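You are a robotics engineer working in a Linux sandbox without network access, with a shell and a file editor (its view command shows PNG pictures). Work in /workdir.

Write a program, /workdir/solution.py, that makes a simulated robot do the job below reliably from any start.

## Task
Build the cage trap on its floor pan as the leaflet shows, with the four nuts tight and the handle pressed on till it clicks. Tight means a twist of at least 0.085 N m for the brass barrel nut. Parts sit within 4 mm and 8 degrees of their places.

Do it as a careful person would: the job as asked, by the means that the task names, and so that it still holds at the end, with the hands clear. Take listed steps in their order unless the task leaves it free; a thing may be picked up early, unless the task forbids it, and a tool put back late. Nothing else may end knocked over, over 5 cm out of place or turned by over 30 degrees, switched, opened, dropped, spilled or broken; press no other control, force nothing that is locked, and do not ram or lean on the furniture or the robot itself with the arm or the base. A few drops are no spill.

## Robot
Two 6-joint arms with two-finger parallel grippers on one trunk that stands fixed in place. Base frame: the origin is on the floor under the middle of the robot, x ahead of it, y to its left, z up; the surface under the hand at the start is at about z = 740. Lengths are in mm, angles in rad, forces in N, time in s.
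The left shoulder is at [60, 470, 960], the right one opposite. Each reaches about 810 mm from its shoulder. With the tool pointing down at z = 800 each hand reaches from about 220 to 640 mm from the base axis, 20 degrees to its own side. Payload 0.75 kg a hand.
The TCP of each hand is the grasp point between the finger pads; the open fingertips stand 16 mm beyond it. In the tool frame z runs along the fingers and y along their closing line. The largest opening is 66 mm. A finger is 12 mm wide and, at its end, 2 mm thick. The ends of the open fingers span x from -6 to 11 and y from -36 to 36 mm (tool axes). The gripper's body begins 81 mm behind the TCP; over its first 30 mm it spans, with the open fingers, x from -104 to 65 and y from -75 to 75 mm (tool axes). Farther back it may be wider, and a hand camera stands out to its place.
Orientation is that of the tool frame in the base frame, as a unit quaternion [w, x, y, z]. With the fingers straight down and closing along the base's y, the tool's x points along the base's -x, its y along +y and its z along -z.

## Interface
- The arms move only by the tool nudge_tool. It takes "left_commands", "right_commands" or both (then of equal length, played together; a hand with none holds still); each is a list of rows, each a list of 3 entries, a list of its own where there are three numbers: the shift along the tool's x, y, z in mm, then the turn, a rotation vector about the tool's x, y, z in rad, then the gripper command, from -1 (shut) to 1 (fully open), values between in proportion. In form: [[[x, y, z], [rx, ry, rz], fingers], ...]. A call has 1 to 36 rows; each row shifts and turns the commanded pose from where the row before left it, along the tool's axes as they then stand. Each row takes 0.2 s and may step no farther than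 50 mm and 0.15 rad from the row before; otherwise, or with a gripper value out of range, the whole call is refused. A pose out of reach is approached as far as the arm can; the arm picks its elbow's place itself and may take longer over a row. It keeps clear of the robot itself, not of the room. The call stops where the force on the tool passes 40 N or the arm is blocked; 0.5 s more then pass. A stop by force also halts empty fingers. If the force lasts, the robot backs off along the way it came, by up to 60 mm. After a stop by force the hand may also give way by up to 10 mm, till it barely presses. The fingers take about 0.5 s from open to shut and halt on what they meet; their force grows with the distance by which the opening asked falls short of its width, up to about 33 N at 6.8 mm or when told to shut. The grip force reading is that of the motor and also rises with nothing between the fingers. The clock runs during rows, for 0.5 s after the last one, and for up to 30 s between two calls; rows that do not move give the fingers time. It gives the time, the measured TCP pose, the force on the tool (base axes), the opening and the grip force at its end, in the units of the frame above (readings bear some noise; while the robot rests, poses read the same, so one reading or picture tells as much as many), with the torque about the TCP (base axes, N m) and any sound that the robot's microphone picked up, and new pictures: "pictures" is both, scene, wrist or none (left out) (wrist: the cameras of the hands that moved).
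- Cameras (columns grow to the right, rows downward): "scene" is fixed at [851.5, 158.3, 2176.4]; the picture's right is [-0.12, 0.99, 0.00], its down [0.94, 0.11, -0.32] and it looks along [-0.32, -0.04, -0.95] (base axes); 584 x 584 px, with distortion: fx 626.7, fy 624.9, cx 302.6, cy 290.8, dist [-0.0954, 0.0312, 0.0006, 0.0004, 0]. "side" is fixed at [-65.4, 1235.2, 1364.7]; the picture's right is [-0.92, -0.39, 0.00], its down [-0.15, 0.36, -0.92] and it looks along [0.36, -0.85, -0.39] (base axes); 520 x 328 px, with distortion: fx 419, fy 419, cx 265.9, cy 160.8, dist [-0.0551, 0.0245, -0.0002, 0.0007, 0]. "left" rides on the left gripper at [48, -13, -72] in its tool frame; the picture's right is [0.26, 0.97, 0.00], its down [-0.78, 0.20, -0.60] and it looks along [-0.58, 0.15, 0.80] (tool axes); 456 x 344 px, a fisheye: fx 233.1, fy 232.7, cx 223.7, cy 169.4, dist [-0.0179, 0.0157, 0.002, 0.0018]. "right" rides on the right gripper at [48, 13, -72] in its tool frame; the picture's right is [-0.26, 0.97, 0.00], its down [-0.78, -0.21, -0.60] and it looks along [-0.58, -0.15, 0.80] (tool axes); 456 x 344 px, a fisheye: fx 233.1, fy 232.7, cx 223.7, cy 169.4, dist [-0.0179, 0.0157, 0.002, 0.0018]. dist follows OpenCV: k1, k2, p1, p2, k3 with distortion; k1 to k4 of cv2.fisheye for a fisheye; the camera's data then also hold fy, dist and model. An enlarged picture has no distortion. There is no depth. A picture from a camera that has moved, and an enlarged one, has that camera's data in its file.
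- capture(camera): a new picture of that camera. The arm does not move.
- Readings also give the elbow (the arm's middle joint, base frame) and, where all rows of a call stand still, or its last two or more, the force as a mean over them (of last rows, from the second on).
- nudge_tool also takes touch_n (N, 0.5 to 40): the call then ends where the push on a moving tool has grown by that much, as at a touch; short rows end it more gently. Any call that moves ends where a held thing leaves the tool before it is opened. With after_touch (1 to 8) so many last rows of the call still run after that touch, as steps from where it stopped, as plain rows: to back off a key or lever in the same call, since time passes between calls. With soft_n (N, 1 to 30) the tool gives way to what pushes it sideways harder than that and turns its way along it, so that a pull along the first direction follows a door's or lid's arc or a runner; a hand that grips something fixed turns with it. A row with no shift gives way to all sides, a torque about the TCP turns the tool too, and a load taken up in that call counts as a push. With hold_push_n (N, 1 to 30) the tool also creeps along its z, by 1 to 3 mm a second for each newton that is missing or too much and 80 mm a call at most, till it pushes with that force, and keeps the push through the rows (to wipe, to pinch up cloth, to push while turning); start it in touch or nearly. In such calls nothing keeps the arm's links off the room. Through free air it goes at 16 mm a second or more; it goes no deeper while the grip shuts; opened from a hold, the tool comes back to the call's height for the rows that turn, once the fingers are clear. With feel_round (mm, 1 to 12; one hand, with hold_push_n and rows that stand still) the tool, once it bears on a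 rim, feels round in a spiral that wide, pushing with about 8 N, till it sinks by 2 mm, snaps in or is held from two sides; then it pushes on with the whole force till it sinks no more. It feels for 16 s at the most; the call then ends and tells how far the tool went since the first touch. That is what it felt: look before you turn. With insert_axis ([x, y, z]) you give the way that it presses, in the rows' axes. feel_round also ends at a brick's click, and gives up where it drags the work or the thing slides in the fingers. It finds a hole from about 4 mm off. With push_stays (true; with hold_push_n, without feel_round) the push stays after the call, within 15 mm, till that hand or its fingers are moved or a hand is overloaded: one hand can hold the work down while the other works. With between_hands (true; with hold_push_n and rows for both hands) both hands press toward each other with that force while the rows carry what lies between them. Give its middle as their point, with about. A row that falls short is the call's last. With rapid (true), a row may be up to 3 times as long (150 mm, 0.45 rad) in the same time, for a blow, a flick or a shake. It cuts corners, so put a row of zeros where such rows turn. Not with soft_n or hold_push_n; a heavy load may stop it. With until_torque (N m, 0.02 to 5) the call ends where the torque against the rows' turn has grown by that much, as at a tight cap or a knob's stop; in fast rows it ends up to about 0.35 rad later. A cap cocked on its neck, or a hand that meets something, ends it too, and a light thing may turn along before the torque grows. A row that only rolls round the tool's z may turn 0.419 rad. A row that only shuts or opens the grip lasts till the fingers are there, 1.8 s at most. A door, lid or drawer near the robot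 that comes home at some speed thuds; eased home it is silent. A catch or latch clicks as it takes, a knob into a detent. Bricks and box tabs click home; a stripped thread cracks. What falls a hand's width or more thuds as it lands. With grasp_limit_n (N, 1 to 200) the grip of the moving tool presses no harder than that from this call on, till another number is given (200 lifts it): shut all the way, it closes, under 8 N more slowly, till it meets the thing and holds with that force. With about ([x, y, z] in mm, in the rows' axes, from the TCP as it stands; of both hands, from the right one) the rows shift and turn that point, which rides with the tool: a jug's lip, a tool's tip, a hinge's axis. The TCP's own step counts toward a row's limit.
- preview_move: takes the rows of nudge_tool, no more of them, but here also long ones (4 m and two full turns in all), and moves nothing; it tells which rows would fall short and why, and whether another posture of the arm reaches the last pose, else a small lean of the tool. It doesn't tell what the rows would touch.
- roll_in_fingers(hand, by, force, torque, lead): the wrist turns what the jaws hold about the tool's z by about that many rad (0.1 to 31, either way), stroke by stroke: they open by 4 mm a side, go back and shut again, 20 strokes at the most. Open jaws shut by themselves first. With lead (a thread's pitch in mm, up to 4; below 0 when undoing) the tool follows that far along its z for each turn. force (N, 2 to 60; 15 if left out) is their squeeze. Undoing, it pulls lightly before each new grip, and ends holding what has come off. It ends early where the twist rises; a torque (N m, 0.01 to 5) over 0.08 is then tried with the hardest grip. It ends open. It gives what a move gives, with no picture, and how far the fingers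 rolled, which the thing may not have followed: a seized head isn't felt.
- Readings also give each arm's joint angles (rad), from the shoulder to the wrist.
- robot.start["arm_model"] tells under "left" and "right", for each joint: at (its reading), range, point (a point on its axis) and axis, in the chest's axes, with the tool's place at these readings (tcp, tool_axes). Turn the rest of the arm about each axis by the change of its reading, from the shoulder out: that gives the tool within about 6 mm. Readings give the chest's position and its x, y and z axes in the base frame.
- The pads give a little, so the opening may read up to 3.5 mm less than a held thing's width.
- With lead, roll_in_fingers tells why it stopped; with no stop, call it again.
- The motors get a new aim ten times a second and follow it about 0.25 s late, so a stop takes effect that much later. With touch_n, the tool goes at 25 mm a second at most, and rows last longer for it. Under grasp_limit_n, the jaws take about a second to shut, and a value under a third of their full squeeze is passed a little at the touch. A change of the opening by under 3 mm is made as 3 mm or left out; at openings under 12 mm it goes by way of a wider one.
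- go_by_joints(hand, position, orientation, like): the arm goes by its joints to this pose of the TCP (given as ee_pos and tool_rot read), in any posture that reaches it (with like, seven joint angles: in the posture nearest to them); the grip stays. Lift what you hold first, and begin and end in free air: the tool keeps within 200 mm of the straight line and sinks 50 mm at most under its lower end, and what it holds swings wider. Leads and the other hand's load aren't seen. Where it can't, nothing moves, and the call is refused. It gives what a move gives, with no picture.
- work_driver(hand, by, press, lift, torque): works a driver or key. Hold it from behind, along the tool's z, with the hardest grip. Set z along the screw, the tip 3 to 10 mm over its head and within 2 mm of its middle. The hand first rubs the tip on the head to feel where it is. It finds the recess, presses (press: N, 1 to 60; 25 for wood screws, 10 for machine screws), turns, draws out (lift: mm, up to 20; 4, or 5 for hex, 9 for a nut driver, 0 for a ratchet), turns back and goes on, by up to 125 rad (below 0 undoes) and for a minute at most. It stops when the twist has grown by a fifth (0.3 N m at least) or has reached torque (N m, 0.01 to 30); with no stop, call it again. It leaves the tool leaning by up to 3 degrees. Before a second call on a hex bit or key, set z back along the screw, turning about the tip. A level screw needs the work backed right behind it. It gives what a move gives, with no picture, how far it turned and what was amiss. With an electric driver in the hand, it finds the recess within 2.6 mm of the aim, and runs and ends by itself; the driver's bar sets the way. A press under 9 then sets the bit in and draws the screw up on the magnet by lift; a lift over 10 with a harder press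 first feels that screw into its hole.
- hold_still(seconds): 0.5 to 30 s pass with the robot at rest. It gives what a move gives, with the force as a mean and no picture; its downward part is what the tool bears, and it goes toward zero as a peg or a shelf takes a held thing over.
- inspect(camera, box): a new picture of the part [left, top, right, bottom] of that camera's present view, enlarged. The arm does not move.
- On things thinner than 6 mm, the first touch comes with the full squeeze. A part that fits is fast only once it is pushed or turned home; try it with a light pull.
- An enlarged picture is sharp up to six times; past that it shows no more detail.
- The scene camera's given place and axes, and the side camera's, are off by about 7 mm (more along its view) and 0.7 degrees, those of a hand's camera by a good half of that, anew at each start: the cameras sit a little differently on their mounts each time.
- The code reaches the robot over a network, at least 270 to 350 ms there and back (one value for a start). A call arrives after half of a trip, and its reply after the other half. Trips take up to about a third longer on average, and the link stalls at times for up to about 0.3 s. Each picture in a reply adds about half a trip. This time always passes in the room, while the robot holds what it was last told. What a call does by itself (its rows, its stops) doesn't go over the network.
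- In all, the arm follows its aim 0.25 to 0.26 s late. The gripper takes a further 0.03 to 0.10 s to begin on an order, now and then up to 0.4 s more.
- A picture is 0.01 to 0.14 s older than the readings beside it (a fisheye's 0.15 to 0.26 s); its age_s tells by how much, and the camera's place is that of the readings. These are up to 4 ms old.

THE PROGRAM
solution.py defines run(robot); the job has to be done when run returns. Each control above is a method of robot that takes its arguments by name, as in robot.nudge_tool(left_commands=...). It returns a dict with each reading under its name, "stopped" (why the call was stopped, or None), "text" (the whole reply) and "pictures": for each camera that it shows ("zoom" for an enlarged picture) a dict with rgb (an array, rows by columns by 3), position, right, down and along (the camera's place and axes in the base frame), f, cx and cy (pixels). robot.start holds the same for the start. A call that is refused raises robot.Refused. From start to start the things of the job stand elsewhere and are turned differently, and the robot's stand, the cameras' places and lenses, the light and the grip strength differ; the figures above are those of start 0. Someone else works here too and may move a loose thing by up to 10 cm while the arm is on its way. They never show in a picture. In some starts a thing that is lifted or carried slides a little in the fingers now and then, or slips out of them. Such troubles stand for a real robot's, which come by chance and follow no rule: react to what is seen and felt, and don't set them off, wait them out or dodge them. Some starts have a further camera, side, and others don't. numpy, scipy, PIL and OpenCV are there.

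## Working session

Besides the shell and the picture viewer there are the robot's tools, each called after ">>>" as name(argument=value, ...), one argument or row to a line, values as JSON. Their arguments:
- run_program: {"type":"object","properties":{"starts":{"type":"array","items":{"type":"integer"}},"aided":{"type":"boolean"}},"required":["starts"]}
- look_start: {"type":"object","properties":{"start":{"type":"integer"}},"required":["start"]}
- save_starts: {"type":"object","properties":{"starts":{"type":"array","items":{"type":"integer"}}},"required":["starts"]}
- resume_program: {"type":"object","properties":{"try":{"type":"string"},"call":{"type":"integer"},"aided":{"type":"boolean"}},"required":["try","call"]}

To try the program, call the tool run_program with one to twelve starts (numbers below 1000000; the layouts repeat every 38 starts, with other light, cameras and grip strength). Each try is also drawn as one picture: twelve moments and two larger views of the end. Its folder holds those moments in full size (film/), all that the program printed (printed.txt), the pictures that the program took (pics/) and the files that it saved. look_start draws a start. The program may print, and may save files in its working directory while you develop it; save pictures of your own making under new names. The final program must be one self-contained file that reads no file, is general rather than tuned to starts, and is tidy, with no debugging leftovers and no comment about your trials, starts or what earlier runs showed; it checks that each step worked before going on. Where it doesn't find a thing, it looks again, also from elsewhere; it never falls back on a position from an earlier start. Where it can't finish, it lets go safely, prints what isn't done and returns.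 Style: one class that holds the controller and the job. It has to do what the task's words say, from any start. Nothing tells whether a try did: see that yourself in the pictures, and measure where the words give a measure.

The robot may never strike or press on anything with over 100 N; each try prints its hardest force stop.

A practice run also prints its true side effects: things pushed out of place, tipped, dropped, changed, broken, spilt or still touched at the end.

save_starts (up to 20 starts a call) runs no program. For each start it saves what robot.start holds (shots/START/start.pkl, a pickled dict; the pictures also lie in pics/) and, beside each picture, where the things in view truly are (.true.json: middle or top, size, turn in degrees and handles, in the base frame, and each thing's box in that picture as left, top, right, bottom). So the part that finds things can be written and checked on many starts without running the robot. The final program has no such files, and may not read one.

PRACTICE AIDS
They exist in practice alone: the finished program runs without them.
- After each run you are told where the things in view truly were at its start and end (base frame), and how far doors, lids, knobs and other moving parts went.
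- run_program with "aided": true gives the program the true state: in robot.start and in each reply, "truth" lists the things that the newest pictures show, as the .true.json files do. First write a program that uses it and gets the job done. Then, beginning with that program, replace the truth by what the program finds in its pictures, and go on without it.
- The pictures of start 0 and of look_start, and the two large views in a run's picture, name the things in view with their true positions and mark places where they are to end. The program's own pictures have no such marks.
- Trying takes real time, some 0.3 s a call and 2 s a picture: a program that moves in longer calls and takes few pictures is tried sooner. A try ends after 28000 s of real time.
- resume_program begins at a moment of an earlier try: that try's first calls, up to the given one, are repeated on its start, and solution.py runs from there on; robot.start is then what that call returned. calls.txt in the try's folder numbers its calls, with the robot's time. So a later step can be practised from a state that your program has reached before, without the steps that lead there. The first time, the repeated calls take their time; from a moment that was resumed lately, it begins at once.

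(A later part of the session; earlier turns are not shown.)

```bash
cd /workdir && cat src/f_find.py
```

```text
    # ------------------------------------------------------------ finding parts

    def observe(self, part, cameras, prior, upset, pivot=None):
        """Updates a part's pose from new pictures of these cameras, or else of all; False if they don't show it.

        The prior tells how far off it usually is, the upset how much farther it may have been pushed or have sunk.
        It may also have turned about its own axis. The pivot of a held part is where the fingers pinch it.
        """
        form, solids = part.shape, self.kit_solids(part)
        views = self.pictures(cameras, apply(part.pose, form.corners), 18)
        best = self.align(views, form, part.pose, prior, solids, pivot)

        def better(fit):
            if self.holder(part) and distance(placed(fit.pose, form.solids), pivot[None])[0] > 5:
                return best
            return fit if fit.match * min(fit.count / max(best.count, 1), 1) ** 0.5 > best.match + 0.025 else best

        for guess in shift(np.outer((0, -0.15, -0.3), upset[Z, :3])) @ part.pose:
            best = better(self.align(views, form, guess, prior + upset, solids, pivot))
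        for twin in self.align_twins(views, form, best.pose, prior, solids):
            best = better(twin)
        sunken = distance([self.jig.shape.solids[0], ROOM[0]], apply(best.pose, form.skin)).min() < -4.5
        if sunken or best.count < 100 or best.match < MATCH + 0.15 * self.lacks_colour(views, form, best.pose, solids):
            return len(cameras) < len(self.cameras) and self.observe(part, self.cameras, prior, upset, pivot)
        part.pose = best.pose @ turn(Z, form.round * between(best.pose, part.pose)[3:] @ best.pose[:3, Z])
        return True

    def align_twins(self, views, form, pose, prior, solids):
        """The fits of a part that is turned about its own axis, to where it looks much the same."""
        return [self.align(views, form, twin, prior + spread(0, [0, 0, 0.25], twin), solids, twin[:3, 3])
                for twin in pose @ form.twins]

    def colours(self, view, points):
        """A view's colours at these points; black outside it."""
        pixels = np.float32(self.project(view, points)).reshape(-1, points.shape[-2], 2)
        return cv2.remap(view.image, pixels, None, cv2.INTER_LINEAR).reshape(points.shape)

    def has_colour(self, view, points, colour):
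        red, green, blue = np.moveaxis(self.colours(view, points) * view.camera.balance, -1, 0)
        low, high = np.transpose(colour)
        measures = np.stack([(red + 3) / (green + 3), (green + 3) / (blue + 3), green], -1)
        return ((measures > low) & (measures < high)).all(-1)

    def lacks_colour(self, views, form, pose, solids):
        """Whether the views show hardly any of a part's colour where they should. Bare metal may have any."""
        points = apply(pose, form.paint)
        seen = [self.colours(view, points).any(1) & ~hidden(solids + view.arms, points, view.pose[:3, 3])
                for view in views]
        coloured = [self.has_colour(view, points, form.colour) for view in views]
        return form.colour is not GREY and np.sum(coloured, where=seen) < 0.22 * np.sum(seen)

    def relief(self):
        """The points of a level grid, each on top of whatever is known to be there."""
        points = grid(*[np.arange(*span, CELL) for span in FIELD], [0]).reshape(np.ptp(FIELD[X]) // CELL, -1, 3)
        points[..., Z] = ground(points)
        tops = skin(grown(self.kit_solids()[1:], -0.4), CELL)
        np.maximum.at(points[..., Z], cells(tops), tops[:, Z])
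        return points

    def agreement(self, views, form, points):
        """How far the views agree on a part's colour at a grid's points, above all where no known body has it."""
        masks = np.array([self.has_colour(view, points, form.colour) for view in views])
        some, kin = masks.any(0), (form.colour, GREY if form.colour is BLACK else None)
        known = grown(self.kit_solids(), 1)
        alike = grown(self.kit_solids(*[part for part in self.parts if part.shape.colour not in kin])[1:], 1.5)
        alike += BEYOND * (GREY in kin)
        votes, voters, shares = 0, 0.5, np.zeros(some.shape)
        for view, mask in zip(views, masks):
            eye = view.pose[:3, 3]
            seen = self.colours(view, points).any(2)[some] & ~hidden(known + view.arms, points[some], eye)
            votes += (mask[some] & seen) * (1 - 0.7 * hidden(alike, 2 * points[some] - eye, eye))
            voters += seen
        shares[some] = votes / voters
        return cv2.GaussianBlur(shares, (0, 0), 2)

    def spots(self, views, form, relief):
        """Where a part is likeliest to be by its colour, however it rests, even jutting out over the board."""
        for view in views:
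            board = self.colours(view, relief)[relief[..., Z] == 0]
            if board.any(1).sum() > 3000:
                view.camera.balance = BOARD_COLOUR / np.median(board[board.any(1)], axis=0)
        levels = apply(form.rests, form.skin)[..., Z]
        heights = (levels.max(1) if form.mirrors else apply(form.rests, form.paint)[..., Z].mean(1)) - levels.min(1)
        points = np.array([floor + [0, 0, height] for floor in (relief, relief * [1, 1, 0])
                           for height in np.linspace(heights.min(), heights.max(), 1 + (np.ptp(heights) > 8))])
        cover, spots = np.array([self.agreement(views, form, level) * (level[..., Z] < 135) for level in points]), []
        while cover.max() > 0.18 and len(spots) < 10 + 3 * self.searches:
            spots.append(points[np.unravel_index(cover.argmax(), cover.shape)])
            cover[norm((points - spots[-1])[..., :2], axis=-1) < 12 + 0.35 * np.ptp(form.paint, axis=0).max()] = 0
        return spots

    def coloured_share(self, views, form, poses):
        """How much of a part has its colour in the views, for each pose."""
        shares = [self.has_colour(view, apply(poses, form.paint[::2]), form.colour).mean(-1) for view in views]
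        return np.sort(shares, axis=0)[-2:].mean(0)

    @staticmethod
    def landings(relief, points, pivot, offsets):
        """The motions that shift a body by each offset and let it sink onto the relief, level or tipped."""
        points = points[np.argsort(points[:, Z])[:len(points) // 2:1 + len(points) // 100]]
        under, slopes = points + offsets[:, None], grid(*[np.array([0, 1, -1, 2, -2, 3, -3]) / 10] * 2)
        floors = np.maximum(relief[..., Z][cells(under)] - points[:, Z], ground(under) - points[0, Z])
        lifts = (np.float32(floors[:, None]) - np.float32(slopes @ (points - pivot)[:, :2].T)).max(2)
        heights = lifts + 3 * norm(slopes, axis=1)
        k, tip = np.nonzero((heights == heights.min(1, keepdims=True)) | ~slopes.any(1))
        return motion(np.c_[offsets[k, :2], lifts[k, tip], slopes[tip, Y], -slopes[tip, X], 0 * k], pivot)

    def erase_known(self, view):
        """Takes the edges of the known bodies out of a view's edge maps."""
        layers, solids = self.edge_map(view, 0), self.kit_solids()
        known = np.zeros((len(layers), *layers[0].shape), np.uint8)
        for body in [self.jig] + [part for part in self.parts if part.pose is not None]:
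            line = self.outline(view, body.shape, body.pose, solids)
            for slants in (line.slants + np.c_[[-1, 0, 1]]) % len(layers):
                known[slants, *line.pixels.round().astype(int).T[::-1]] = 1
        for layer, mask in zip(layers, known):
            layer *= 1 - 0.8 * cv2.dilate(mask, np.ones((7, 7)))

    def recognise(self, views, form, spot, relief):
        """The best fit of a part that rests somehow near a spot; its score tells how distinct its edges are."""
        reach, solids, guesses = 9 + 0.35 * np.ptp(form.paint, axis=0).max(), self.kit_solids(), []
        offsets = grid(*[np.linspace(-reach, reach, 27)] * 2, [0])
        for view in views:
            self.erase_known(view)
        for rest in form.rests:
            pose = shift(spot - apply(rest, form.paint.mean(0))) @ rest
            motions = self.landings(relief, apply(pose, form.skin), spot, offsets)
            if not (form.mirrors and is_upright(pose)):
                motions = motions[np.argsort(-self.coloured_share(views, form, motions @ pose))[:120]]
            scores = self.rate([self.outline(view, form, pose, []) for view in views], motions, 2, 80)
            guesses.append((scores.max(), motions[scores.argmax()] @ pose))

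        def merit(fit):
            fit.score = self.rate([self.outline(view, form, fit.pose, solids) for view in views], UPRIGHT, 1, 999)[0]
            share = form.mirrors and is_upright(fit.pose) or self.coloured_share(views, form, fit.pose)
            fit.score *= min(1, share / 0.5, fit.count / 40)
            toppled_outward = np.sign(spot[X]) * fit.pose[X, Z]
            return fit.score * fit.match * fit.count ** 0.6 * (1 + 0.12 * is_upright(fit.pose) + 0.05 * toppled_outward)

        best = max((self.align(views, form, pose, self.resting_prior(pose, 1.2), solids)
                    for _, pose in sorted(guesses, key=lambda guess: -guess[0])[:2 + len(guesses) // 25]), key=merit)
        if not is_upright(best.pose):
            flipped = best.pose @ motion(np.pi * np.eye(6)[3 + Y], form.solids[0].pose[:3, 3])
            best = max(best, self.align(views, form, flipped, self.resting_prior(flipped, 1), solids), key=merit)
        twins = self.align_twins(views, form, best.pose, self.resting_prior(best.pose, 1), solids)
        return max([best, *twins], key=merit)

    @staticmethod
    def resting_prior(pose, depth):
        """How far off a resting part may be: one that does not stand upright also by a depth, and in its tilt."""
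        return spread([2, 2, 0.15], [0.003, 0.003, 0.06]) if is_upright(pose) else spread([2, 2, depth], 0.09)

    def survey(self):
        """Looks over the board for the parts whose places are not known, and closely where one may be."""
        tiles, views = [grid((-270, 160), (y - 170, y + 170), (0, 30)) for y in (-320, 0, 320)], []
        for camera in self.cameras:
            own = [view for view in (self.look(camera, tile) for tile in tiles) if view]
            views += own if own and self.register(own) else []
        for form in {part.shape.name: part.shape for part in self.parts if part.pose is None}.values():
            for spot in self.spots(views, form, relief := self.relief()):
                missing = [part for part in self.parts if part.shape is form and part.pose is None]
                close = missing and self.pictures(self.cameras, spot[None], 12 + np.ptp(form.corners, axis=0).max())
                fit = close and self.recognise(close, form, spot, relief)
                if (fit and fit.match > 0.9 * MATCH and fit.score > form.distinct
                        and apply(fit.pose, form.middle)[X] < FIELD[X][1]):
                    missing[0].pose = fit.pose

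    def seek(self, form):
        """Searches from ever new standpoints for the parts that are missing, longest for those of one shape."""
        for part in self.parts:
            if part.pose is None and not any(self.confirm(part, place, self.cameras) for place in part.haunts[::-1]):
                part.pose, part.entry = None, 0
            elif part.misses >= 3:
                self.reconsider(part)
        while missing := [part.shape.name for part in self.parts if part.pose is None]:
            if self.searches >= 3 and form.name not in missing:
                return
            if self.searches >= 8:
                raise RuntimeError(f"a {form.name} is nowhere to be seen")
            for arm in self.arms:
                if self.searches:
                    self.watch(arm, grid((-200, 120), arm.side * np.array([0, 400]), [20]), self.random.normal(size=3),
                               (380, 520), (0.7, 1.4), stay=False)
                else:
                    self.park(arm)
            self.searches += 1
            self.survey()
        self.searches = 0

    def reconsider(self, part):
        """Seeks a part anew that the hands keep missing, in case something else has been taken for it."""
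        for arm in self.arms:
            self.park(arm)
        pose, part.pose, part.misses = part.pose, None, 0
        self.survey()
        if part.pose is None or norm(apply(part.pose, part.shape.middle) - apply(pose, part.shape.middle)) < 20:
            part.pose = pose
        else:
            part.entry = 0

    def spares(self, form=None):
        """The parts, or those of one shape, that have been found and are in no seat yet."""
        return [part for part in self.parts if part.shape is (form or part.shape) and part.pose is not None
                and not any(seat.part is part for seat in self.seats)]

    def watch(self, arm, points, axis, ranges=(220, 400), elevations=(0.15, 0.8), keep_off=(), stay=True):
        """Brings an idle arm's camera to where it sees these points well, if possible along an axis."""
        other, target = self.other(arm), points.mean(0)
        screens = self.kit_solids(other.held) + self.arm_solids(other)
        solids = self.obstacles(arm) + [each for joints in keep_off for each in self.arm_solids(other, joints)]
        postures = np.r_[[arm.joints], self.vantages(arm, target, ranges, elevations, 3000)[:50]]
        cameras = self.camera_pose(arm, postures)
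        sights = target - cameras[:, :3, 3]
        worth = np.array([1 - hidden(screens, points, eye).mean() for eye in cameras[:, :3, 3]])
        worth *= (0.7 + abs(unit(sights) @ unit(axis))) * np.minimum(380 / norm(sights, axis=1), 1)
        worth[0] *= 1.5 * stay * (unit(sights[0]) @ (cameras[0] @ turn(X, 0.38))[:3, Z] > 0.95)
        for joints in postures[np.argsort(0.1 * abs(postures - arm.joints).max(1) - worth)]:
            if self.clearance(arm, joints, solids, WIDE, limit=26)[0] < 25:
                continue
            if (joints == arm.joints).all():
                return
            if stops := self.route(arm, joints, attempts=10):
                self.traverse(arm, stops)
                return
        self.park(arm)
```

```bash
cd /workdir && cat src/h_job.py
```

```text
    # ------------------------------------------------------------ handling

    def make_way(self, arm, postures):
        """Parks the other arm if it is idle and near these postures."""
        other = self.other(arm)
        if not other.held and self.clearance(arm, postures, self.arm_solids(other), WIDE, 21, True).min() < 20:
            self.park(other)

    def take(self, arm, part, hold):
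        """Looks at a part from close by, then shuts the fingers on it."""
        giver, solids, coming = self.holder(part), self.kit_solids(part) + self.scenery, approach(hold)
        play = next((play for play in PLAYS if self.fits(arm, part.shape, part, coming, play, solids)), 12)
        expected = part.pose @ coming.pose
        postures = self.solve(arm, self.stations(expected, 0, coming.steep))
        self.make_way(arm, postures)
        self.travel(arm, postures[0], hold.width + play)
        if giver:
            self.gauge(giver)
        else:
            self.locate(part, arm)
            part.haunts, part.misses = [Record(pose=part.pose, entry=part.entry, drop=0, seat=None)], part.misses + 1
        goal = part.pose @ coming.pose
        if not (is_near(expected, goal, 3, 0.05) or is_near(expected, goal, 10, 0.15)
                and self.fits(arm, part.shape, part, varied(coming, room=coming.room - 2), play, solids)):
            raise RuntimeError(f"the {part.shape.name} has shifted")
        self.glide(arm, backed(goal, BACK / 2, coming.steep))
        self.glide(arm, goal, 10)
        self.settle(arm, goal, 1.6)
        arm.skew = between(shift(PINCH), inv(hold.pose) @ coming.pose @ shift(PINCH))
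        self.shut(arm, hold.width, part.shape.squeeze, part.shape.slotted * norm(arm.skew[3:]))
        # The pads centre and square the part; it keeps only its offset in their plane.
        offset = between(shift(PINCH), inv(self.tool(arm)) @ goal @ shift(PINCH)) * IN_PADS
        arm.held, arm.grip, arm.width = part, motion(offset, PINCH) @ inv(hold.pose), hold.width
        part.pose, part.misses = self.tool(arm) @ arm.grip, 0

    def locate(self, part, arm):
        """Measures where a resting part is, and forgets its place if it is gone."""
        prior, upset, pivot = self.resting_prior(part.pose, 0.3), SHOVE, apply(part.pose, part.shape.paint.mean(0))
        if part.shape.slotted and part.entry:
            prior = upset = spread([1, 2, 0.3], [0.05, 0.005, 0.015], part.pose)
        if not any(self.observe(part, cameras, prior, upset, pivot) for cameras in ([arm, self.scene], [arm])):
            part.pose, part.entry = None, 0
            raise RuntimeError(f"the {part.shape.name} is not where it was")

    def gauge(self, arm):
        """Measures how the held part sits in the fingers, and tells whether it has stayed put there."""
        part, tool, before = arm.held, self.tool(arm), arm.grip
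        skew = np.kron(np.eye(2), tool[:3, :3]) @ arm.skew
        if not self.observe(part, self.arms, spread([1.5, 0.5, 1.5], [0.008, 0.04, 0.012], tool),
                            spread([7, 0, 7], [0, 0.2, 0], tool) + 0.4 * np.outer(skew, skew), apply(tool, PINCH)):
            raise RuntimeError(f"the {part.shape.name} is not to be seen in the {arm.name} hand")
        arm.grip = inv(self.tool(arm)) @ part.pose
        return is_near(inv(before), inv(arm.grip), 3.5, 0.08)

    def feel_round(self, arm, goal, radius):
        """Circles and twists the held part a little round a pose, so that it finds its way in."""
        phase = np.linspace(0, 1, 14)[1:]
        angle = self.random.uniform(0, 2 * np.pi) + 13 * phase
        twist = np.sin(0.6 * angle) / max(abs(arm.held.shape.corners[:, :2]).max(), 30)
        steps = radius * np.sqrt(abs(np.sin(np.pi * phase)))[:, None] * np.c_[
            np.cos(angle), np.sin(angle), np.zeros((len(phase), 3)), twist]
        self.follow(arm, self.solve(arm, motion(steps, goal[:3, 3]) @ goal @ inv(arm.grip)), touching=True)

    @staticmethod
    def zigzag(form, ledge, side=1, scale=1.0):
        """The poses that take a panel's lower corners past a ledge and into their grooves, one after the other."""
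        across, first, second = np.transpose([(-2.5, 4, 14), (-2.5, -0.5, 9.5), (-2.5, -5, 5), (0, -5.5, 4.5),
                                              (2, -6, 4), (2, -6.5, 0), (2, -7, -3.5), (1, -8, -7), (0, -9, -9)])
        return (ledge @ shift(np.c_[side * across, 0 * across, scale * (first + second) / 2])
                @ turn(Y, side * scale * (second - first) / np.ptp(form.corners[:, X])))

    def offer(self, arm, place):
        """Brings the held part to its entry, and a panel on into its grooves."""
        form, entry = arm.held.shape, rise(place.entry) @ place.pose
        tools = (self.zigzag(form, entry) if form.slotted else [rise(3) @ entry]) @ inv(arm.grip)
        self.glide(arm, tools[0], 8)
        if place.entry:
            self.settle(arm, tools[0], np.array([1, 1, 2.5]) + 0.5 * form.slotted, apply(arm.grip, form.corners[::2]))
        if form.slotted:
            self.follow(arm, self.solve(arm, tools[1:]), touching=True)

    def lower(self, arm, place):
        """Lowers the held part into its place, feeling round where it sticks."""
        part, form, grip, stalls, inside = arm.held, arm.held.shape, arm.grip, 0, place.entry < 13

        def heights():
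            return (apply(part.pose, form.corners) - apply(place.pose, form.corners))[:, Z]

        def is_inside():
            self.gauge(arm)
            play = 3.5 if heights().mean() < place.entry - 6 else 11
            if np.ptp(heights()) > 8 + 100 * form.lean or not is_near(
                    rise(heights().mean()) @ place.pose, part.pose, play, 0.1 + form.lean):
                raise RuntimeError(f"the {form.name} has missed its way in")
            if norm((arm.grip - grip)[:3, Z]) > 0.25:
                raise RuntimeError(f"the {form.name} has turned in the fingers")
            return heights().max() < place.entry - 3

        while heights().mean() > 2.2 and (stalls < 2 or heights().min() > 0.5):
            inside = inside or (heights().mean() < place.entry - 6 and is_inside())
            stride = 15 if inside and place.entry > 20 else 6
            aim = max(heights().mean() - stride, 0 if place.drop else -2.8)
            self.glide(arm, rise(aim) @ place.pose @ inv(arm.grip), 8, touching=True)
            if heights().mean() > max(aim + (5 if stride > 6 and aim > 0 else 2.8), 2.2):
                stalls += 1
                if stalls > 7:
                    raise RuntimeError(f"the {form.name} sticks {heights().mean():.0f} mm above its place")
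                inside = is_inside() or inside
                if form.slotted:
                    ledge = rise(heights().max()) @ place.pose @ shift([0, (0, 0, 2, -2)[stalls // 2], 0])
                    poses = self.zigzag(form, ledge, (-1) ** stalls, 0.7)
                    self.follow(arm, self.solve(arm, np.r_[poses[:1], poses] @ inv(arm.grip)), touching=True)
                else:
                    self.feel_round(arm, rise(max(heights().mean() - 3, aim)) @ place.pose, 1.2 + 0.4 * stalls)
        if place.entry and norm(between(place.pose, part.pose)[:2]) > 5.5:
            raise RuntimeError(f"the {form.name} has come down beside its place")

    def put(self, arm, place):
        """Puts the held part into a place, lets go and checks that it is there; if it has slid, it needs a new plan."""
        part, entered = arm.held, self.is_entered(arm.held, place)
        postures = self.solve(arm, self.stations(place.pose @ inv(arm.grip), self.lift(place)))
        self.make_way(arm, postures)
        if not entered:
            self.travel(arm, postures[-1])
        self.watch(self.other(arm), apply(part.pose, part.shape.paint), self.tool(arm)[:3, Y], keep_off=postures[:3:2])
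        part.haunts[1:] = [place]
        if not self.gauge(arm):
            return
        try:
            if entered:
                self.glide(arm, rise(part.pose[Z, 3] - place.pose[Z, 3]) @ place.pose @ inv(arm.grip), touching=True)
            else:
                self.offer(arm, place)
            self.clicked = False
            self.lower(arm, place)
            if place.seat and part.shape.snaps:
                self.press(arm, place)
                place.seat.part = part
        except RuntimeError:
            self.follow(arm, arm.joints[None], touching=True)
            self.glide(arm, rise(place.pose[Z, 3] + self.lift(place) - part.pose[Z, 3]) @ self.tool(arm), touching=True)
            raise
        self.loosen(arm, arm.width + 10)
        part.pose, part.entry = rise(-place.drop) @ place.pose, place.entry + place.drop
        self.back_off(arm)
        if not self.confirm(part, place, self.arms):
            raise RuntimeError(f"the {part.shape.name} is not to be seen where it was put")
        if place.seat and not place.seat.part:
            raise RuntimeError(f"the {part.shape.name} does not sit as it should")

    def confirm(self, part, place, cameras):
        """Whether a part is to be seen about a place. If that is a seat, and it sits well there, it now fills it."""
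        rest = rise(-place.drop) @ place.pose
        part.pose, part.entry = rest, place.entry + place.drop
        seen = self.observe(part, cameras, spread(1, 0.015), spread([4, 4, 4 + place.drop / 3], 0.1))
        if seen and place.seat and not part.shape.snaps and is_near(rest, part.pose, *SEATED):
            place.seat.part = part
        return seen

    @staticmethod
    def is_entered(part, place):
        """Whether a part is already on the rod or in the grooves that lead to a place."""
        offset = between(place.pose, part.pose)
        return (norm(offset[:2]) < 2.5 and offset[Z] < place.entry - 8
                and norm(part.pose[:3, Z] - place.pose[:3, Z]) < 0.04)

    def press(self, arm, place):
        """Pushes the held part straight down, harder and harder, till it clicks."""
        for force in (14, 28, 38, 46, 54):  # friction takes over a third of it
            if not self.clicked:
                posture = self.solve(arm, rise(arm.held.pose[Z, 3] - place.pose[Z, 3]) @ place.pose @ inv(arm.grip))
                torque = gravity_torque(posture, -force / 9.81)
                push = np.clip(5 * (torque - gravity_torque(posture, 0)), -1, 1)
                with contextlib.suppress(RuntimeError):  # a stop by force may come with the click
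                    self.send(arm, np.linspace(arm.command, posture - SAG * torque - push * STICTION, 4)[1:])
        if not self.clicked:
            raise RuntimeError(f"the {arm.held.shape.name} has not clicked")

    def carry(self, move):
        """Makes a planned move: takes the part up if need be, then puts it down or hands it over."""
        part, arm = move.part, move.arm
        if not arm.held:
            bottom = apply(part.pose, part.shape.skin)[:, Z].min()
            lift = 5 if self.is_entered(part, move.place) else self.lift(part)
            self.take(arm, part, move.hold)
            lift += max(bottom - apply(part.pose, part.shape.skin)[:, Z].min(), 0)  # it squares up as it comes free
            self.glide(arm, rise(lift) @ self.tool(arm), touching=True)
            part.entry = 0
        if move.place.aloft:
            posture = self.solve(arm, move.place.pose @ inv(arm.grip))
            self.make_way(arm, posture)
            self.travel(arm, posture)
            self.take(self.other(arm), part, move.next_hold)
            self.loosen(arm, arm.width + 14)
            self.back_off(arm)
        else:
            self.put(arm, move.place)

    # ------------------------------------------------------------ nuts

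    def best_stroke(self, foot):
        """The arm, grasp and angles of the clockwise stroke round a nut that turns it fastest, if there is one."""
        solids, strokes = self.kit_solids() + self.scenery, []
        for arm, hold in itertools.product(self.arms, grasps(14, [(0, 0, 10.5)], [0], 60, depth=1)):
            angles = -np.arange(0, 4 * np.pi, 0.4 / (1 + 2.5 * abs(hold.pose[X, Z])))
            postures = self.solve(arm, foot @ turn(Z, angles) @ hold.pose, 0)
            free = (self.leeway(postures) > 0.08) & (abs(np.diff(postures, axis=0, prepend=9)).max(1) < 0.6)
            if free.any():
                free[free] = self.clearance(arm, postures[free], solids, 26, limit=1) > 0
            for is_free, run in itertools.groupby(range(len(free)), free.__getitem__):
                run = list(run)
                if is_free and np.ptp(angles[run]) > 0.8 and postures[run, 2].mean() > STEADY:
                    speed = np.ptp(angles[run]) / (len(run) + 9)
                    strokes.append((speed * (1 + 0.3 * self.whim * self.random.random()), arm, hold, angles[run]))
        return max(strokes, key=lambda stroke: stroke[0], default=())[1:]

    def wring(self, arm, tools):
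        """Turns a nut through these tool poses with the hardest grip, and tells whether it has resisted.

        A tight nut shows in the twist about its axis, and in the jaws riding up and down on its knurls.
        """
        self.settle(arm, tools[0], 1.3)
        self.shut(arm, 14, 200)
        twists, openings = [], []
        for tool in tools[1:]:
            self.follow(arm, self.solve(arm, tool)[None], touching=True)
            force, torque = (self.reply[arm.name + key] for key in ("_ft_force", "_wrist_torque"))
            twists.append((torque - np.cross(tool[:3, :3] @ PINCH, force) / 1000)[Z])
            openings.append(arm.opening)
        self.follow(arm, self.solve(arm, tools[-2::-1]), 26)
        return max(twists) > TIGHT and np.ptp(openings) > 0.15 and min(openings) > 11

    def spin(self, arm, tools, count):
        """Turns a nut through these tool poses so many times, with a light grip."""
        self.settle(arm, tools[0], 2)
        stroke = self.solve(arm, np.r_[tools[1:], tools[-2::-1]])
        self.follow(arm, np.tile(stroke, (count, 1)), np.tile(np.repeat([0, 26], len(tools) - 1), count),
                    touching=True, grasp_limit_n=8)
        self.synchronise(arm, self.at_ease(arm))

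    def tighten(self, seat):
        """Runs a seat's nut down its rod, then turns it tight."""
        part, foot = seat.part, rise(-THREAD) @ seat.pose
        if not (stroke := self.best_stroke(foot)):
            raise RuntimeError("no hand can turn the nut")
        arm, hold, angles = stroke
        postures = self.solve(arm, foot @ turn(Z, angles[::2]) @ hold.pose)

        def measure():
            if not self.observe(part, self.arms, spread([0.4, 0.4, 1.5], 0.01), spread([1, 1, 2], 0)):
                seat.part = part.pose = None
                raise RuntimeError("the nut is not to be seen on its rod")
            return apply(part.pose, part.shape.middle)[Z] - part.shape.middle[Z] - NUT_SEAT

        self.make_way(arm, postures)
        self.travel(arm, self.solve(arm, rise(30) @ self.tool(arm, postures[0])), 26)
        self.watch(self.other(arm), apply(rise(12) @ part.pose, part.shape.corners), np.zeros(3),
                   elevations=(0.1, 0.45), keep_off=postures)
        height = measure()
        foot[:2, 3] += np.clip(apply(part.pose, part.shape.middle)[:2] - foot[:2, 3], -3, 3)
        tools, twist = (foot @ turn(Z, some) @ hold.pose for some in (angles, angles[0] - np.linspace(0, 0.8, 8)))
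        self.glide(arm, rise(height / 2) @ tools[0], 10)
        datum, way = max(height - THREAD, 0), 0
        for _ in range(9):
            if way < 1.9 and height < 1.6 and self.wring(arm, twist) and self.wring(arm, twist):
                self.glide(arm, rise(30) @ self.tool(arm))
                self.synchronise(arm, self.at_ease(arm))
                return
            way = np.clip(height - datum + 0.3, 0.4, 1.9)
            count = int(np.ceil(2 * np.pi * way / PITCH / np.ptp(angles)))
            self.spin(arm, rise(0.5 * max(height - way, 0) - 0.4) @ tools, count)
            height = measure()
        raise RuntimeError("the nut does not get tight")

    # ------------------------------------------------------------ the board

    def is_too_far(self, seat):
        """Whether the board has to come nearer, and still may, for the hands to work at a seat."""
        if self.board_start[X, 3] > DRAW - 10 or min(arm.base[X, 3] for arm in self.arms) > -490:
            return False
        form, goals, self.daring = seat.shape, self.goals(seat), DARING[0]
        solids = self.kit_solids(*self.spares(form)) + self.scenery
        if seat.part:
            return form.name == "nut" and not self.best_stroke(rise(-THREAD) @ seat.pose)
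        return seat.moves + seat.failures > 7 or not any(
            self.fits(self.arms[a], form, goals[k], form.grasps[g], 10, solids)
            for a, k, g in ranked(self.efforts(form, goals, form.grasps, form.lean)))

    def grip_board(self, arm):
        """Grips a rack, a peg or the foot of a post at the arm's own end of the board."""
        holds, place, solids = list(self.jig.shape.grasps), site(0, 0, 0), self.kit_solids() + self.scenery
        for part in self.spares():
            holds += placed(part.pose, grasps(20, [(0, -3, 18)], (0, 180), 75)) * (part.entry == PEG_TOP)
        for a, _, g in ranked(self.efforts(self.jig.shape, [place], holds, 0, 0.1)):
            goal, width = holds[g].pose, holds[g].width
            is_own = self.arms[a] is arm and arm.side * goal[Y, 3] > 230
            if is_own and self.fits(arm, self.jig.shape, place, holds[g], 14, solids):
                self.travel(arm, self.solve(arm, backed(goal, BACK, 0)), width + 14)
                self.glide(arm, goal, 10)
                self.settle(arm, goal, 1.6)
                self.shut(arm, width, 200)
                return self.tool(arm)
        raise RuntimeError(f"the {arm.name} hand finds no hold on the board")

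    def draw_board(self):
        """Draws the board a little nearer with both hands, once the parts that lie beside it have been put onto it."""
        strays = [part for part in self.spares()
                  if self.holder(part) or apply(part.pose, part.shape.skin)[:, Z].min() < -5]
        if move := self.clearing_move(sorted(strays, key=lambda part: not self.holder(part))):
            self.carry(move)
            return
        if strays:
            raise RuntimeError(f"the {strays[0].shape.name} cannot be put onto the board")
        grips, leads = [self.grip_board(arm) for arm in self.arms], np.zeros((2, 3))
        ways = [DRAW - (self.board_start @ grip - grip)[X, 3] for grip in grips]

        def moves():
            return np.array([(self.tool(arm) - grip)[:3, 3] for arm, grip in zip(self.arms, grips)])

        try:
            while (rests := ways + moves()[:, X]).max() > 3 and rests.min() > -2 and abs(leads - moves()).max() < 25:
                a = rests.argmax()
                leads[a] -= 3, 0, 0.3 * moves()[a, Z]
                self.follow(self.arms[a], self.solve(self.arms[a], shift(leads[[a]]) @ grips[a]), touching=True)
        finally:
            self.rebase(shift(-moves().mean(0) * [1, 1, 0]))
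        for arm in self.arms:
            self.loosen(arm, arm.opening + 14)
        for arm in self.arms:
            self.back_off(arm)
            self.watch(arm, SPIKES, np.zeros(3), (300, 400), (0.8, 1.3), stay=False)
        self.track_jig(self.arms, 0)

    # ------------------------------------------------------------ the job

    def prepare(self):
        """Finds the jig and calibrates the arms, as far as that is still to be done."""
        if not self.scenery:
            self.find_jig()
        for arm in self.arms:
            if len(arm.sightings) < SIGHTINGS:
                self.calibrate(arm)
                self.park(arm)

    def is_cut_off(self, part):
        """Whether the trap, once built, would keep the hands from a loose part."""
        if part.home or distance([TRAP], part.pose[None, :3, 3], 150.0)[0] > 140:
            return False
        seat, scenery = next(seat for seat in self.seats[::-1] if seat.shape is part.shape), self.scenery
        self.scenery = scenery + [TRAP]
        move = self.plan(part, self.goals(seat), makeshifts=[])
        self.scenery = scenery
        return not move or move.cost > 5

    def clearing_move(self, parts):
        """A move that brings one of these parts toward a handy place, or None."""
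        for part, self.daring in itertools.product(parts, DARING):
            if move := self.plan_aside(part):
                return move
        return None

    def next_move(self, seat):
        """The move that best brings on the filling of a seat, or clears the way for it."""
        spares = self.spares(seat.shape)
        in_the_way = [arm.held for arm in self.arms if arm.held and arm.held.shape is not seat.shape]
        if seat.shape.name == "corner post" and len(spares) == len(RODS) and seat.moves < 8:
            in_the_way += [part for part in self.spares() if not self.holder(part) and self.is_cut_off(part)]
        held = [part for part in spares if self.holder(part)]
        detour = -10 if held and seat.failures % 4 == 3 and seat.just_failed else 3 + 2 * seat.moves
        if not held and (move := self.clearing_move(in_the_way)):
            return move
        for self.daring in DARING:
            if moves := list(filter(None, (self.plan(part, self.goals(seat), detour) for part in held or spares))):
                return min(moves, key=lambda move: move.cost - 9 * self.is_entered(move.part, seat)
                           + 7 * is_upright(move.part.pose))
            if move := next(filter(None, map(self.plan_aside, held or spares)), None):
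                return move
        raise RuntimeError(f"there is no way to bring the {seat.shape.name} to its place")

    def advance(self, seat):
        """Takes the next step toward having a seat's part fast in it."""
        self.prepare()
        self.track_jig([self.scene])
        if not seat.part:
            self.seek(seat.shape)
        if self.is_too_far(seat):
            self.draw_board()
        elif not seat.part:
            self.carry(self.next_move(seat))
        else:
            if seat.shape.name == "nut":
                self.tighten(seat)
            seat.done = True

    def recover(self):
        """Takes stock after a failed step: what has left a hand has to be sought anew, and empty hands draw back."""
        for arm in self.arms:
            self.synchronise(arm, self.at_ease(arm))
            if arm.held and arm.opening < max(arm.width - 6, 0.9):
                lost, arm.held = arm.held, None
                lost.pose, lost.entry = lost.pose if self.holder(lost) else None, 0
            if arm.held:
                with contextlib.suppress(RuntimeError):
                    self.gauge(arm)
            if not arm.held and not arm.jaws:
                self.loosen(arm, arm.opening + 10)
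            if not arm.held and self.clearance(arm, arm.joints, self.obstacles(arm), arm.opening)[0] < 8:
                self.back_off(arm)

    def assemble(self):
        """Fills the seats in their order, trying again after whatever goes wrong."""
        while seat := next((seat for seat in self.seats if not seat.done), None):
            if seat.failures > 24 or seat.moves > 24:
                raise RuntimeError(f"the {seat.shape.name} does not get to its place")
            self.whim = min(0.5 * seat.failures, 5)
            try:
                self.advance(seat)
                seat.moves, seat.just_failed = seat.moves + 1, False
            except (RuntimeError, self.robot.Refused) as error:
                print(f"Trying again, since {error}.")
                seat.failures, seat.just_failed = seat.failures + 1, True
                with contextlib.suppress(RuntimeError, self.robot.Refused):
                    self.recover()

    def withdraw(self):
        """Sets aside whatever the hands still hold, and brings them clear of the work."""
        for arm in self.arms * 5:
            with contextlib.suppress(RuntimeError, self.robot.Refused):
                self.recover()
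                if arm.held and (move := self.plan_aside(arm.held)):
                    self.carry(move)
                else:
                    self.park(arm)

    def build(self):
        try:
            self.assemble()
        except (RuntimeError, self.robot.Refused) as error:
            undone = ", ".join(seat.shape.name for seat in self.seats if not seat.done)
            print(f"Stopped, since {error}. Not done: {undone}.")
        if self.scenery:
            self.withdraw()


def run(robot):
    TrapBuilder(robot).build()
```

```bash
cd /workdir && cat tools/mstat.py && cat dev/drop2.py && cat dev/job.py && cat dev/harness.py && grep -n "MATCH" src/*.py
```

```text
import re,glob,numpy as np,collections,sys
D=collections.defaultdict(list)
for f in sum((glob.glob(f'/workdir/runs/{r}_*/log.txt') for r in sys.argv[1:]),[]):
    for l in open(f):
        m=re.search(r'observe (\S+) (.*) True match ([\d. ]+) (\d+) step.* at \[(.*)\] true \[(.*)\]',l)
        if not m or m[1]=='observe': continue
        e=np.linalg.norm(np.array(m[5].split(),float)-np.array(m[6].split(),float))
        D[m[2],m[1],'ok' if e<4 else 'off' if e<15 else 'BAD'].append(max(map(float,m[3].split())))
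for n,w in sorted({k[:2] for k in D}):
    print(f'{n:12s}{w:10s}',' | '.join(f"{c} n={len(D[n,w,c])} {np.percentile(D[n,w,c],[0,10,50,90,100]).round(2)}" for c in('ok','off','BAD') if D[n,w,c]))
def mosaic(b, c):
    local = apply(inv(b.camera_pose(c)), grid(np.arange(-260, 201, 20), np.arange(-500, 501, 20), (-18, 40)))
    local = local[local[:, 2] > 0.4 * norm(local, axis=1)]
    size = np.array(c.lens['rgb'].shape[1::-1]); px = b.raw_pixels(c, local); px = px[((px > 0) & (px < size)).all(1)]
    side = 104 if c.moves else 132; step = side - 12; out = []
    for cell in np.unique((px - px.min(0)) // step, axis=0):
        corner = np.clip(px.min(0) + cell * step - 6, 0, size - side)
        p = b.robot.inspect(camera=c.name, box=[int(v) for v in (*corner, *(corner + side))])['pictures']['zoom']
        out.append(dict(jpg=cv2.imencode('.jpg', p['rgb'], [1, 97])[1], f=p['f'], cx=p['cx'], cy=p['cy'], box=[int(v) for v in (*corner, *(corner + side))]))
    return dict(camera=c.name, joints=[a.joints for a in b.arms], tiles=out)


class Job(Dev):
    plot = None

    def send(self, arm, commands, jaws=None, **k):
        names = [f.name for f in traceback.extract_stack()[-6:]]
        if self.plot is not None and arm.held and 'traverse' in names:
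            n, self.plot = min(self.plot, len(commands) - 2), None
            with contextlib.suppress(RuntimeError):
                super().send(arm, commands[:n + 2], [0] * n + [arm.width + 8] * 2)
            super().send(arm, arm.command[None], 0)
            log('DROP at', apply(arm.held.pose, arm.held.shape.middle))
            raise RuntimeError('dropped')
        super().send(arm, commands, jaws, **k)

    def survey(self):
        if self.tag:
            self.M = [mosaic(self, c) for c in self.cameras]; self.truth = PX.truth; self.save('drop_' + self.tag); self.M = []; self.tag = None
        super().survey()

    def advance(self, seat):
        if seat.failures > 5 or time.time() - T0 > 1750 or self.searches > 2: raise ValueError('limit')
        super().advance(seat)

    def watch(self, *a, **k):
        if self.searches > 1: raise ValueError('not found')
        super().watch(*a, **k)


def run(robot):
    b = Job(robot); b.tag = None; rng = np.random.default_rng(START)
    try:
        b.prepare(); b.survey(); b.parts = [p for p in b.parts if p.pose is not None]
        names = [['long', 'shutter', 'end'], ['shutter', 'long', 'guard'], ['end', 'guard', 'long'], ['guard', 'long', 'shutter'], ['long', 'roof', 'end']][START % 5]
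        for name in names:
            kin = [p for p in b.parts if name in p.shape.name]; part = kin[START // 5 % len(kin)]; part.shape.drops = (0,)
            b.seats = [varied(p.home, shape=p.shape, part=None if p is part else p, done=p is not part, moves=0, failures=0, just_failed=False) for p in kin]
            seat = next(s for f, _, ss in leaflet() if f.name == part.shape.name for s in ss); seat.shape = part.shape
            log('=====', name); b.plot = int(rng.integers(2, 8)); b.tag = name
            while b.plot is not None:
                try: b.carry(b.plan(part, b.goals(seat)))
                except RuntimeError: b.recover()
            try:
                b.assemble(); print(name, 'RECOVERED')
            except ValueError as e:
                print(name, 'FAILED', e); b.searches = 0
                if str(e) == 'limit' and time.time() - T0 > 1750: break
                for a in b.arms:
                    if a.held: b.loosen(a, 66)
                if part.pose is None: b.parts.remove(part) if 0 else setattr(b, 'parts', [p for p in b.parts if p is not part])
                part.misses = 0
    except Exception:
        log(traceback.format_exc()); print(traceback.format_exc()[-300:])
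    log('END')
class Job(Dev):
    dropped = START not in (3, 29)

    def put(self, arm, place):
        if arm.held.shape.name == 'shutter' and not self.dropped:
            self.dropped = True; log('DELIBERATE DROP')
            self.send(arm, arm.command[None], arm.width + 8)
            self.send(arm, np.array([arm.command] * 3))
            self.send(arm, arm.command[None], 0)
            raise RuntimeError('dropped on purpose')
        super().put(arm, place)


def run(robot):
    b = Job(robot)
    try:
        b.build()
    except Exception:
        log(traceback.format_exc()); print(traceback.format_exc()[-300:])
    log('END', 'cpu', time.process_time())
import os, pickle, time, traceback, sys
np.set_printoptions(precision=2, suppress=True, linewidth=200)
START = int(os.getcwd().rsplit('start', 1)[1].split('_')[0]) if 'start' in os.getcwd() else -1


class Proxy:
    def __init__(self, robot):
        self._r = robot; self.start = robot.start; self.Refused = robot.Refused; self.n = 0; self.t = 0; self.truth = robot.start.get('truth')
        self.f = open('replies.txt', 'w')

    def __getattr__(self, k):
        def call(**kw):
            r = getattr(self._r, k)(**kw); self.n += 1; self.t = r.get('t', self.t)
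            if r.get('truth'): self.truth = r['truth']
            extra = [l for l in r['text'].split('\n') if l and not l.startswith(('left_', 'right_', 't:', 'chest', 'truth'))]
            self.f.write(f"{self.n} {k} t={self.t} {' | '.join(extra)[:600]}\n"); self.f.flush()
            if k != 'inspect' and (r['stopped'] or r.get('heard')): log('SOUND', r['stopped'], r.get('heard'))
            return r
        return call


OBS = open('obs.pkl', 'wb'); MOV = open('mov.pkl', 'wb'); LOG = open('log.txt', 'w'); T0 = time.time(); PX = None
def log(*a):
    print(f"[{PX.n if PX else 0} t{PX.t if PX else 0:.0f} w{time.time()-T0:.0f}]", *[round(float(x), 2) if isinstance(x, (float, np.floating)) else x for x in a], file=LOG, flush=True)


class Dev(TrapBuilder):
    shot = 0

    def __init__(self, robot, state=None):
        global PX
        PX = Proxy(robot)
        if state: self.robot = PX; self.load(state)
        else: super().__init__(PX)

    def draw(self, views, form, pose, solids, tag, before=None):
        ims = []
        state = self.random.bit_generator.state
        for v in views:
            im = np.ascontiguousarray(v.image[:, :, ::-1].astype(np.uint8))
            if form is not None:
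                for p, col in ((before, (255, 255, 0)), (pose, (0, 0, 255))):
                    if p is not None:
                        for u, w in self.outline(v, form, p, solids).pixels: cv2.circle(im, (int(u * 16), int(w * 16)), 10, col, -1, cv2.LINE_AA, 4)
            cv2.putText(im, f'{PX.n} {tag} {v.camera.name}', (3, 12), 0, .45, (0, 255, 255), 1)
            ims.append(cv2.resize(im, (456 * im.shape[1] // im.shape[0], 456), interpolation=cv2.INTER_AREA))
        self.random.bit_generator.state = state
        os.makedirs('dbg', exist_ok=True); Dev.shot += 1
        if ims: cv2.imwrite(f'dbg/{PX.n:04d}_{Dev.shot:03d}_{tag.split()[0]}.jpg', np.hstack(ims), [1, 88])

    def register(self, views):
        p0 = views[0].pose; ok = super().register(views); f = self.lastfit
        log('register', views[0].camera.name, ok, 'match', f.match, f.count, 'step', f.step * [1, 1, 1, 1e3, 1e3, 1e3], 'moved', between(p0, views[0].pose) * [1, 1, 1, 1e3, 1e3, 1e3])
        self.draw(views, self.jig.shape, np.eye(4), self.kit_solids(self.jig), 'reg %.2f' % f.match)
        return ok

    def save(self, tag):
        d = {k: v for k, v in vars(self).items() if k not in ('robot', 'lastfit', 'fitlog', 'lastviews')}
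        d['reply'] = {k: v for k, v in self.reply.items() if k != 'pictures'}
        os.makedirs('state', exist_ok=True); pickle.dump(d, open(f'state/{PX.n:04d}_{tag}.pkl', 'wb')); log('saved', tag)

    def load(self, path):
        vars(self).update(pickle.load(open(path, 'rb')))
        forms = {f.name: f for f, _, _ in leaflet()}
        for p in self.parts + self.seats: p.shape = forms[p.shape.name]
        for s, new in zip(self.seats, [s for _, _, seats in leaflet() for s in seats]): vars(s).update(vars(new))
        self.jig.shape = jig(); self.note(self.robot.start)

    def true(self, part):
        """True centre (kit frame) of the nearest like thing."""
        if not PX.truth: return None
        if not hasattr(self, 'origin'):
            o = shift([60, 470, 960])[:3, 3] - self.arms[0].base[:3, 3]
            self.origin = np.r_[np.round((o[:2] - [470, 60]) / 50) * 50 + [470, 60], 758]
        c = [np.array(t.get('centre', t.get('top'))) - self.origin for t in PX.truth if part.shape.name.split()[-1] in t['name']]
        m = apply(part.pose, part.shape.middle)
        return min(c, key=lambda v: norm(v - m)) if c else None

    def force(self, arm):
        return np.array(self.reply[arm.name + '_ft_force']), np.array(self.reply[arm.name + '_wrist_torque'])

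    def pictures(self, *a, **k):
        self.lastviews = super().pictures(*a, **k); return self.lastviews

    fitlog = []

    def align(self, *a, **k):
        self.lastfit = super().align(*a, **k); self.fitlog = self.fitlog[-3:] + [self.lastfit]; return self.lastfit

    def observe(self, part, cameras, *a):
        p0 = part.pose; ok = super().observe(part, cameras, *a); who = sys._getframe(1).f_code.co_name; ms = ' '.join('%.2f' % f.match for f in self.fitlog)
        log('observe', who, part.shape.name, ok, 'match', ms, self.lastfit.count, 'step', (between(p0 @ shift(part.shape.middle), part.pose @ shift(part.shape.middle)) * MM).round(1),
            'at', apply(part.pose, part.shape.middle).round(1), 'true', self.true(part))
        self.draw(self.lastviews, part.shape, part.pose, self.kit_solids(part), f'{who} {part.shape.name} {ms}')
        views = [varied(v, image=cv2.imencode('.jpg', v.image.astype(np.uint8), [1, 96])[1], maps={}, camera=v.camera.name) for v in self.lastviews]
        pickle.dump(dict(n=PX.n, who=who, name=part.shape.name, before=p0, after=part.pose, ok=ok, args=a, views=views, solids=self.kit_solids(part), true=self.true(part)), OBS); OBS.flush()
        return ok

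    def survey(self):
        super().survey()
        for p in self.parts:
            if not p.home: log('  part', p.shape.name, None if p.pose is None else (p.pose[:3, 3], p.pose[:3, 2]))

    def next_move(self, seat):
        t = time.process_time(); m = super().next_move(seat)
        log('PLAN', m.part.shape.name, m.arm.name, 'pinch', apply(m.hold.pose, PINCH), 'z', (m.part.pose @ m.hold.pose)[:3, 2], '->', 'air' if m.place.aloft else '', m.place.pose[:3, 3],
            (m.place.pose @ m.hold.pose)[:3, 2], 'q', self.solve(m.arm, m.place.pose @ m.hold.pose), 'drop', m.place.drop, 'cost', m.cost, 'room', m.hold.room, 'cpu', time.process_time() - t)
        return m

    def follow(self, arm, postures, *a, **k):
        q0, c0 = arm.joints, arm.command; super().follow(arm, postures, *a, **k)
        pickle.dump(dict(n=PX.n, arm=arm.name, q0=q0, c0=c0, postures=postures, q=arm.joints, c=arm.command, k=k, mass=arm.held.shape.mass if arm.held else 0, x=arm.miss.copy(), who=sys._getframe(1).f_code.co_name), MOV); MOV.flush()
        who = '<'.join(f.name for f in traceback.extract_stack()[-2:-6:-1] if f.name not in ('advance', 'assemble', 'carry', 'run', 'build'))
        P = shift(PINCH); miss = between(self.tool(arm, postures[-1]) @ P, self.tool(arm) @ P) * MM
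        log('   ', arm.name[0], who, len(postures), 'at', apply(self.tool(arm), PINCH).round(1), 'miss', miss.round(1), 'F', *self.force(arm), 'o', arm.opening,
            *(('part', arm.held.pose[:3, 3].round(1)) if arm.held else ()))

    def shut(self, arm, *a, **k):
        try: super().shut(arm, *a, **k)
        finally: log('shut', arm.name, a, arm.opening, self.reply[arm.name + '_finger_force'], 'F', *self.force(arm))

    def recover(self, *a):
        log('RECOVER', traceback.format_exc().split('\n')[-2]); super().recover(*a)

    def advance(self, seat):
        if time.time() - T0 > 6900 or sum(s.failures for s in self.seats) > 16: raise ValueError('dev limit')
        if not seat.moves and not seat.failures: log('=====', seat.shape.name, seat.pose[:3, 3])
        super().advance(seat)
        if seat.done: self.save(seat.shape.name.split()[-1])


MM = np.array([1, 1, 1, 1e3, 1e3, 1e3])
src/b_kit.py:238:MATCH = 0.41  # the share of its edges that has to show for a body to count as seen
src/d_vision.py:179:        if fit.match < MATCH or fit.count < 150:
src/e_calib.py:38:        is_better = moved.match > max(stayed.match + 0.04 * least, MATCH)
src/f_find.py:24:        if sunken or best.count < 100 or best.match < MATCH + 0.15 * self.lacks_colour(views, form, best.pose, solids):
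src/f_find.py:165:                if (fit and fit.match > 0.9 * MATCH and fit.score > form.distinct
```

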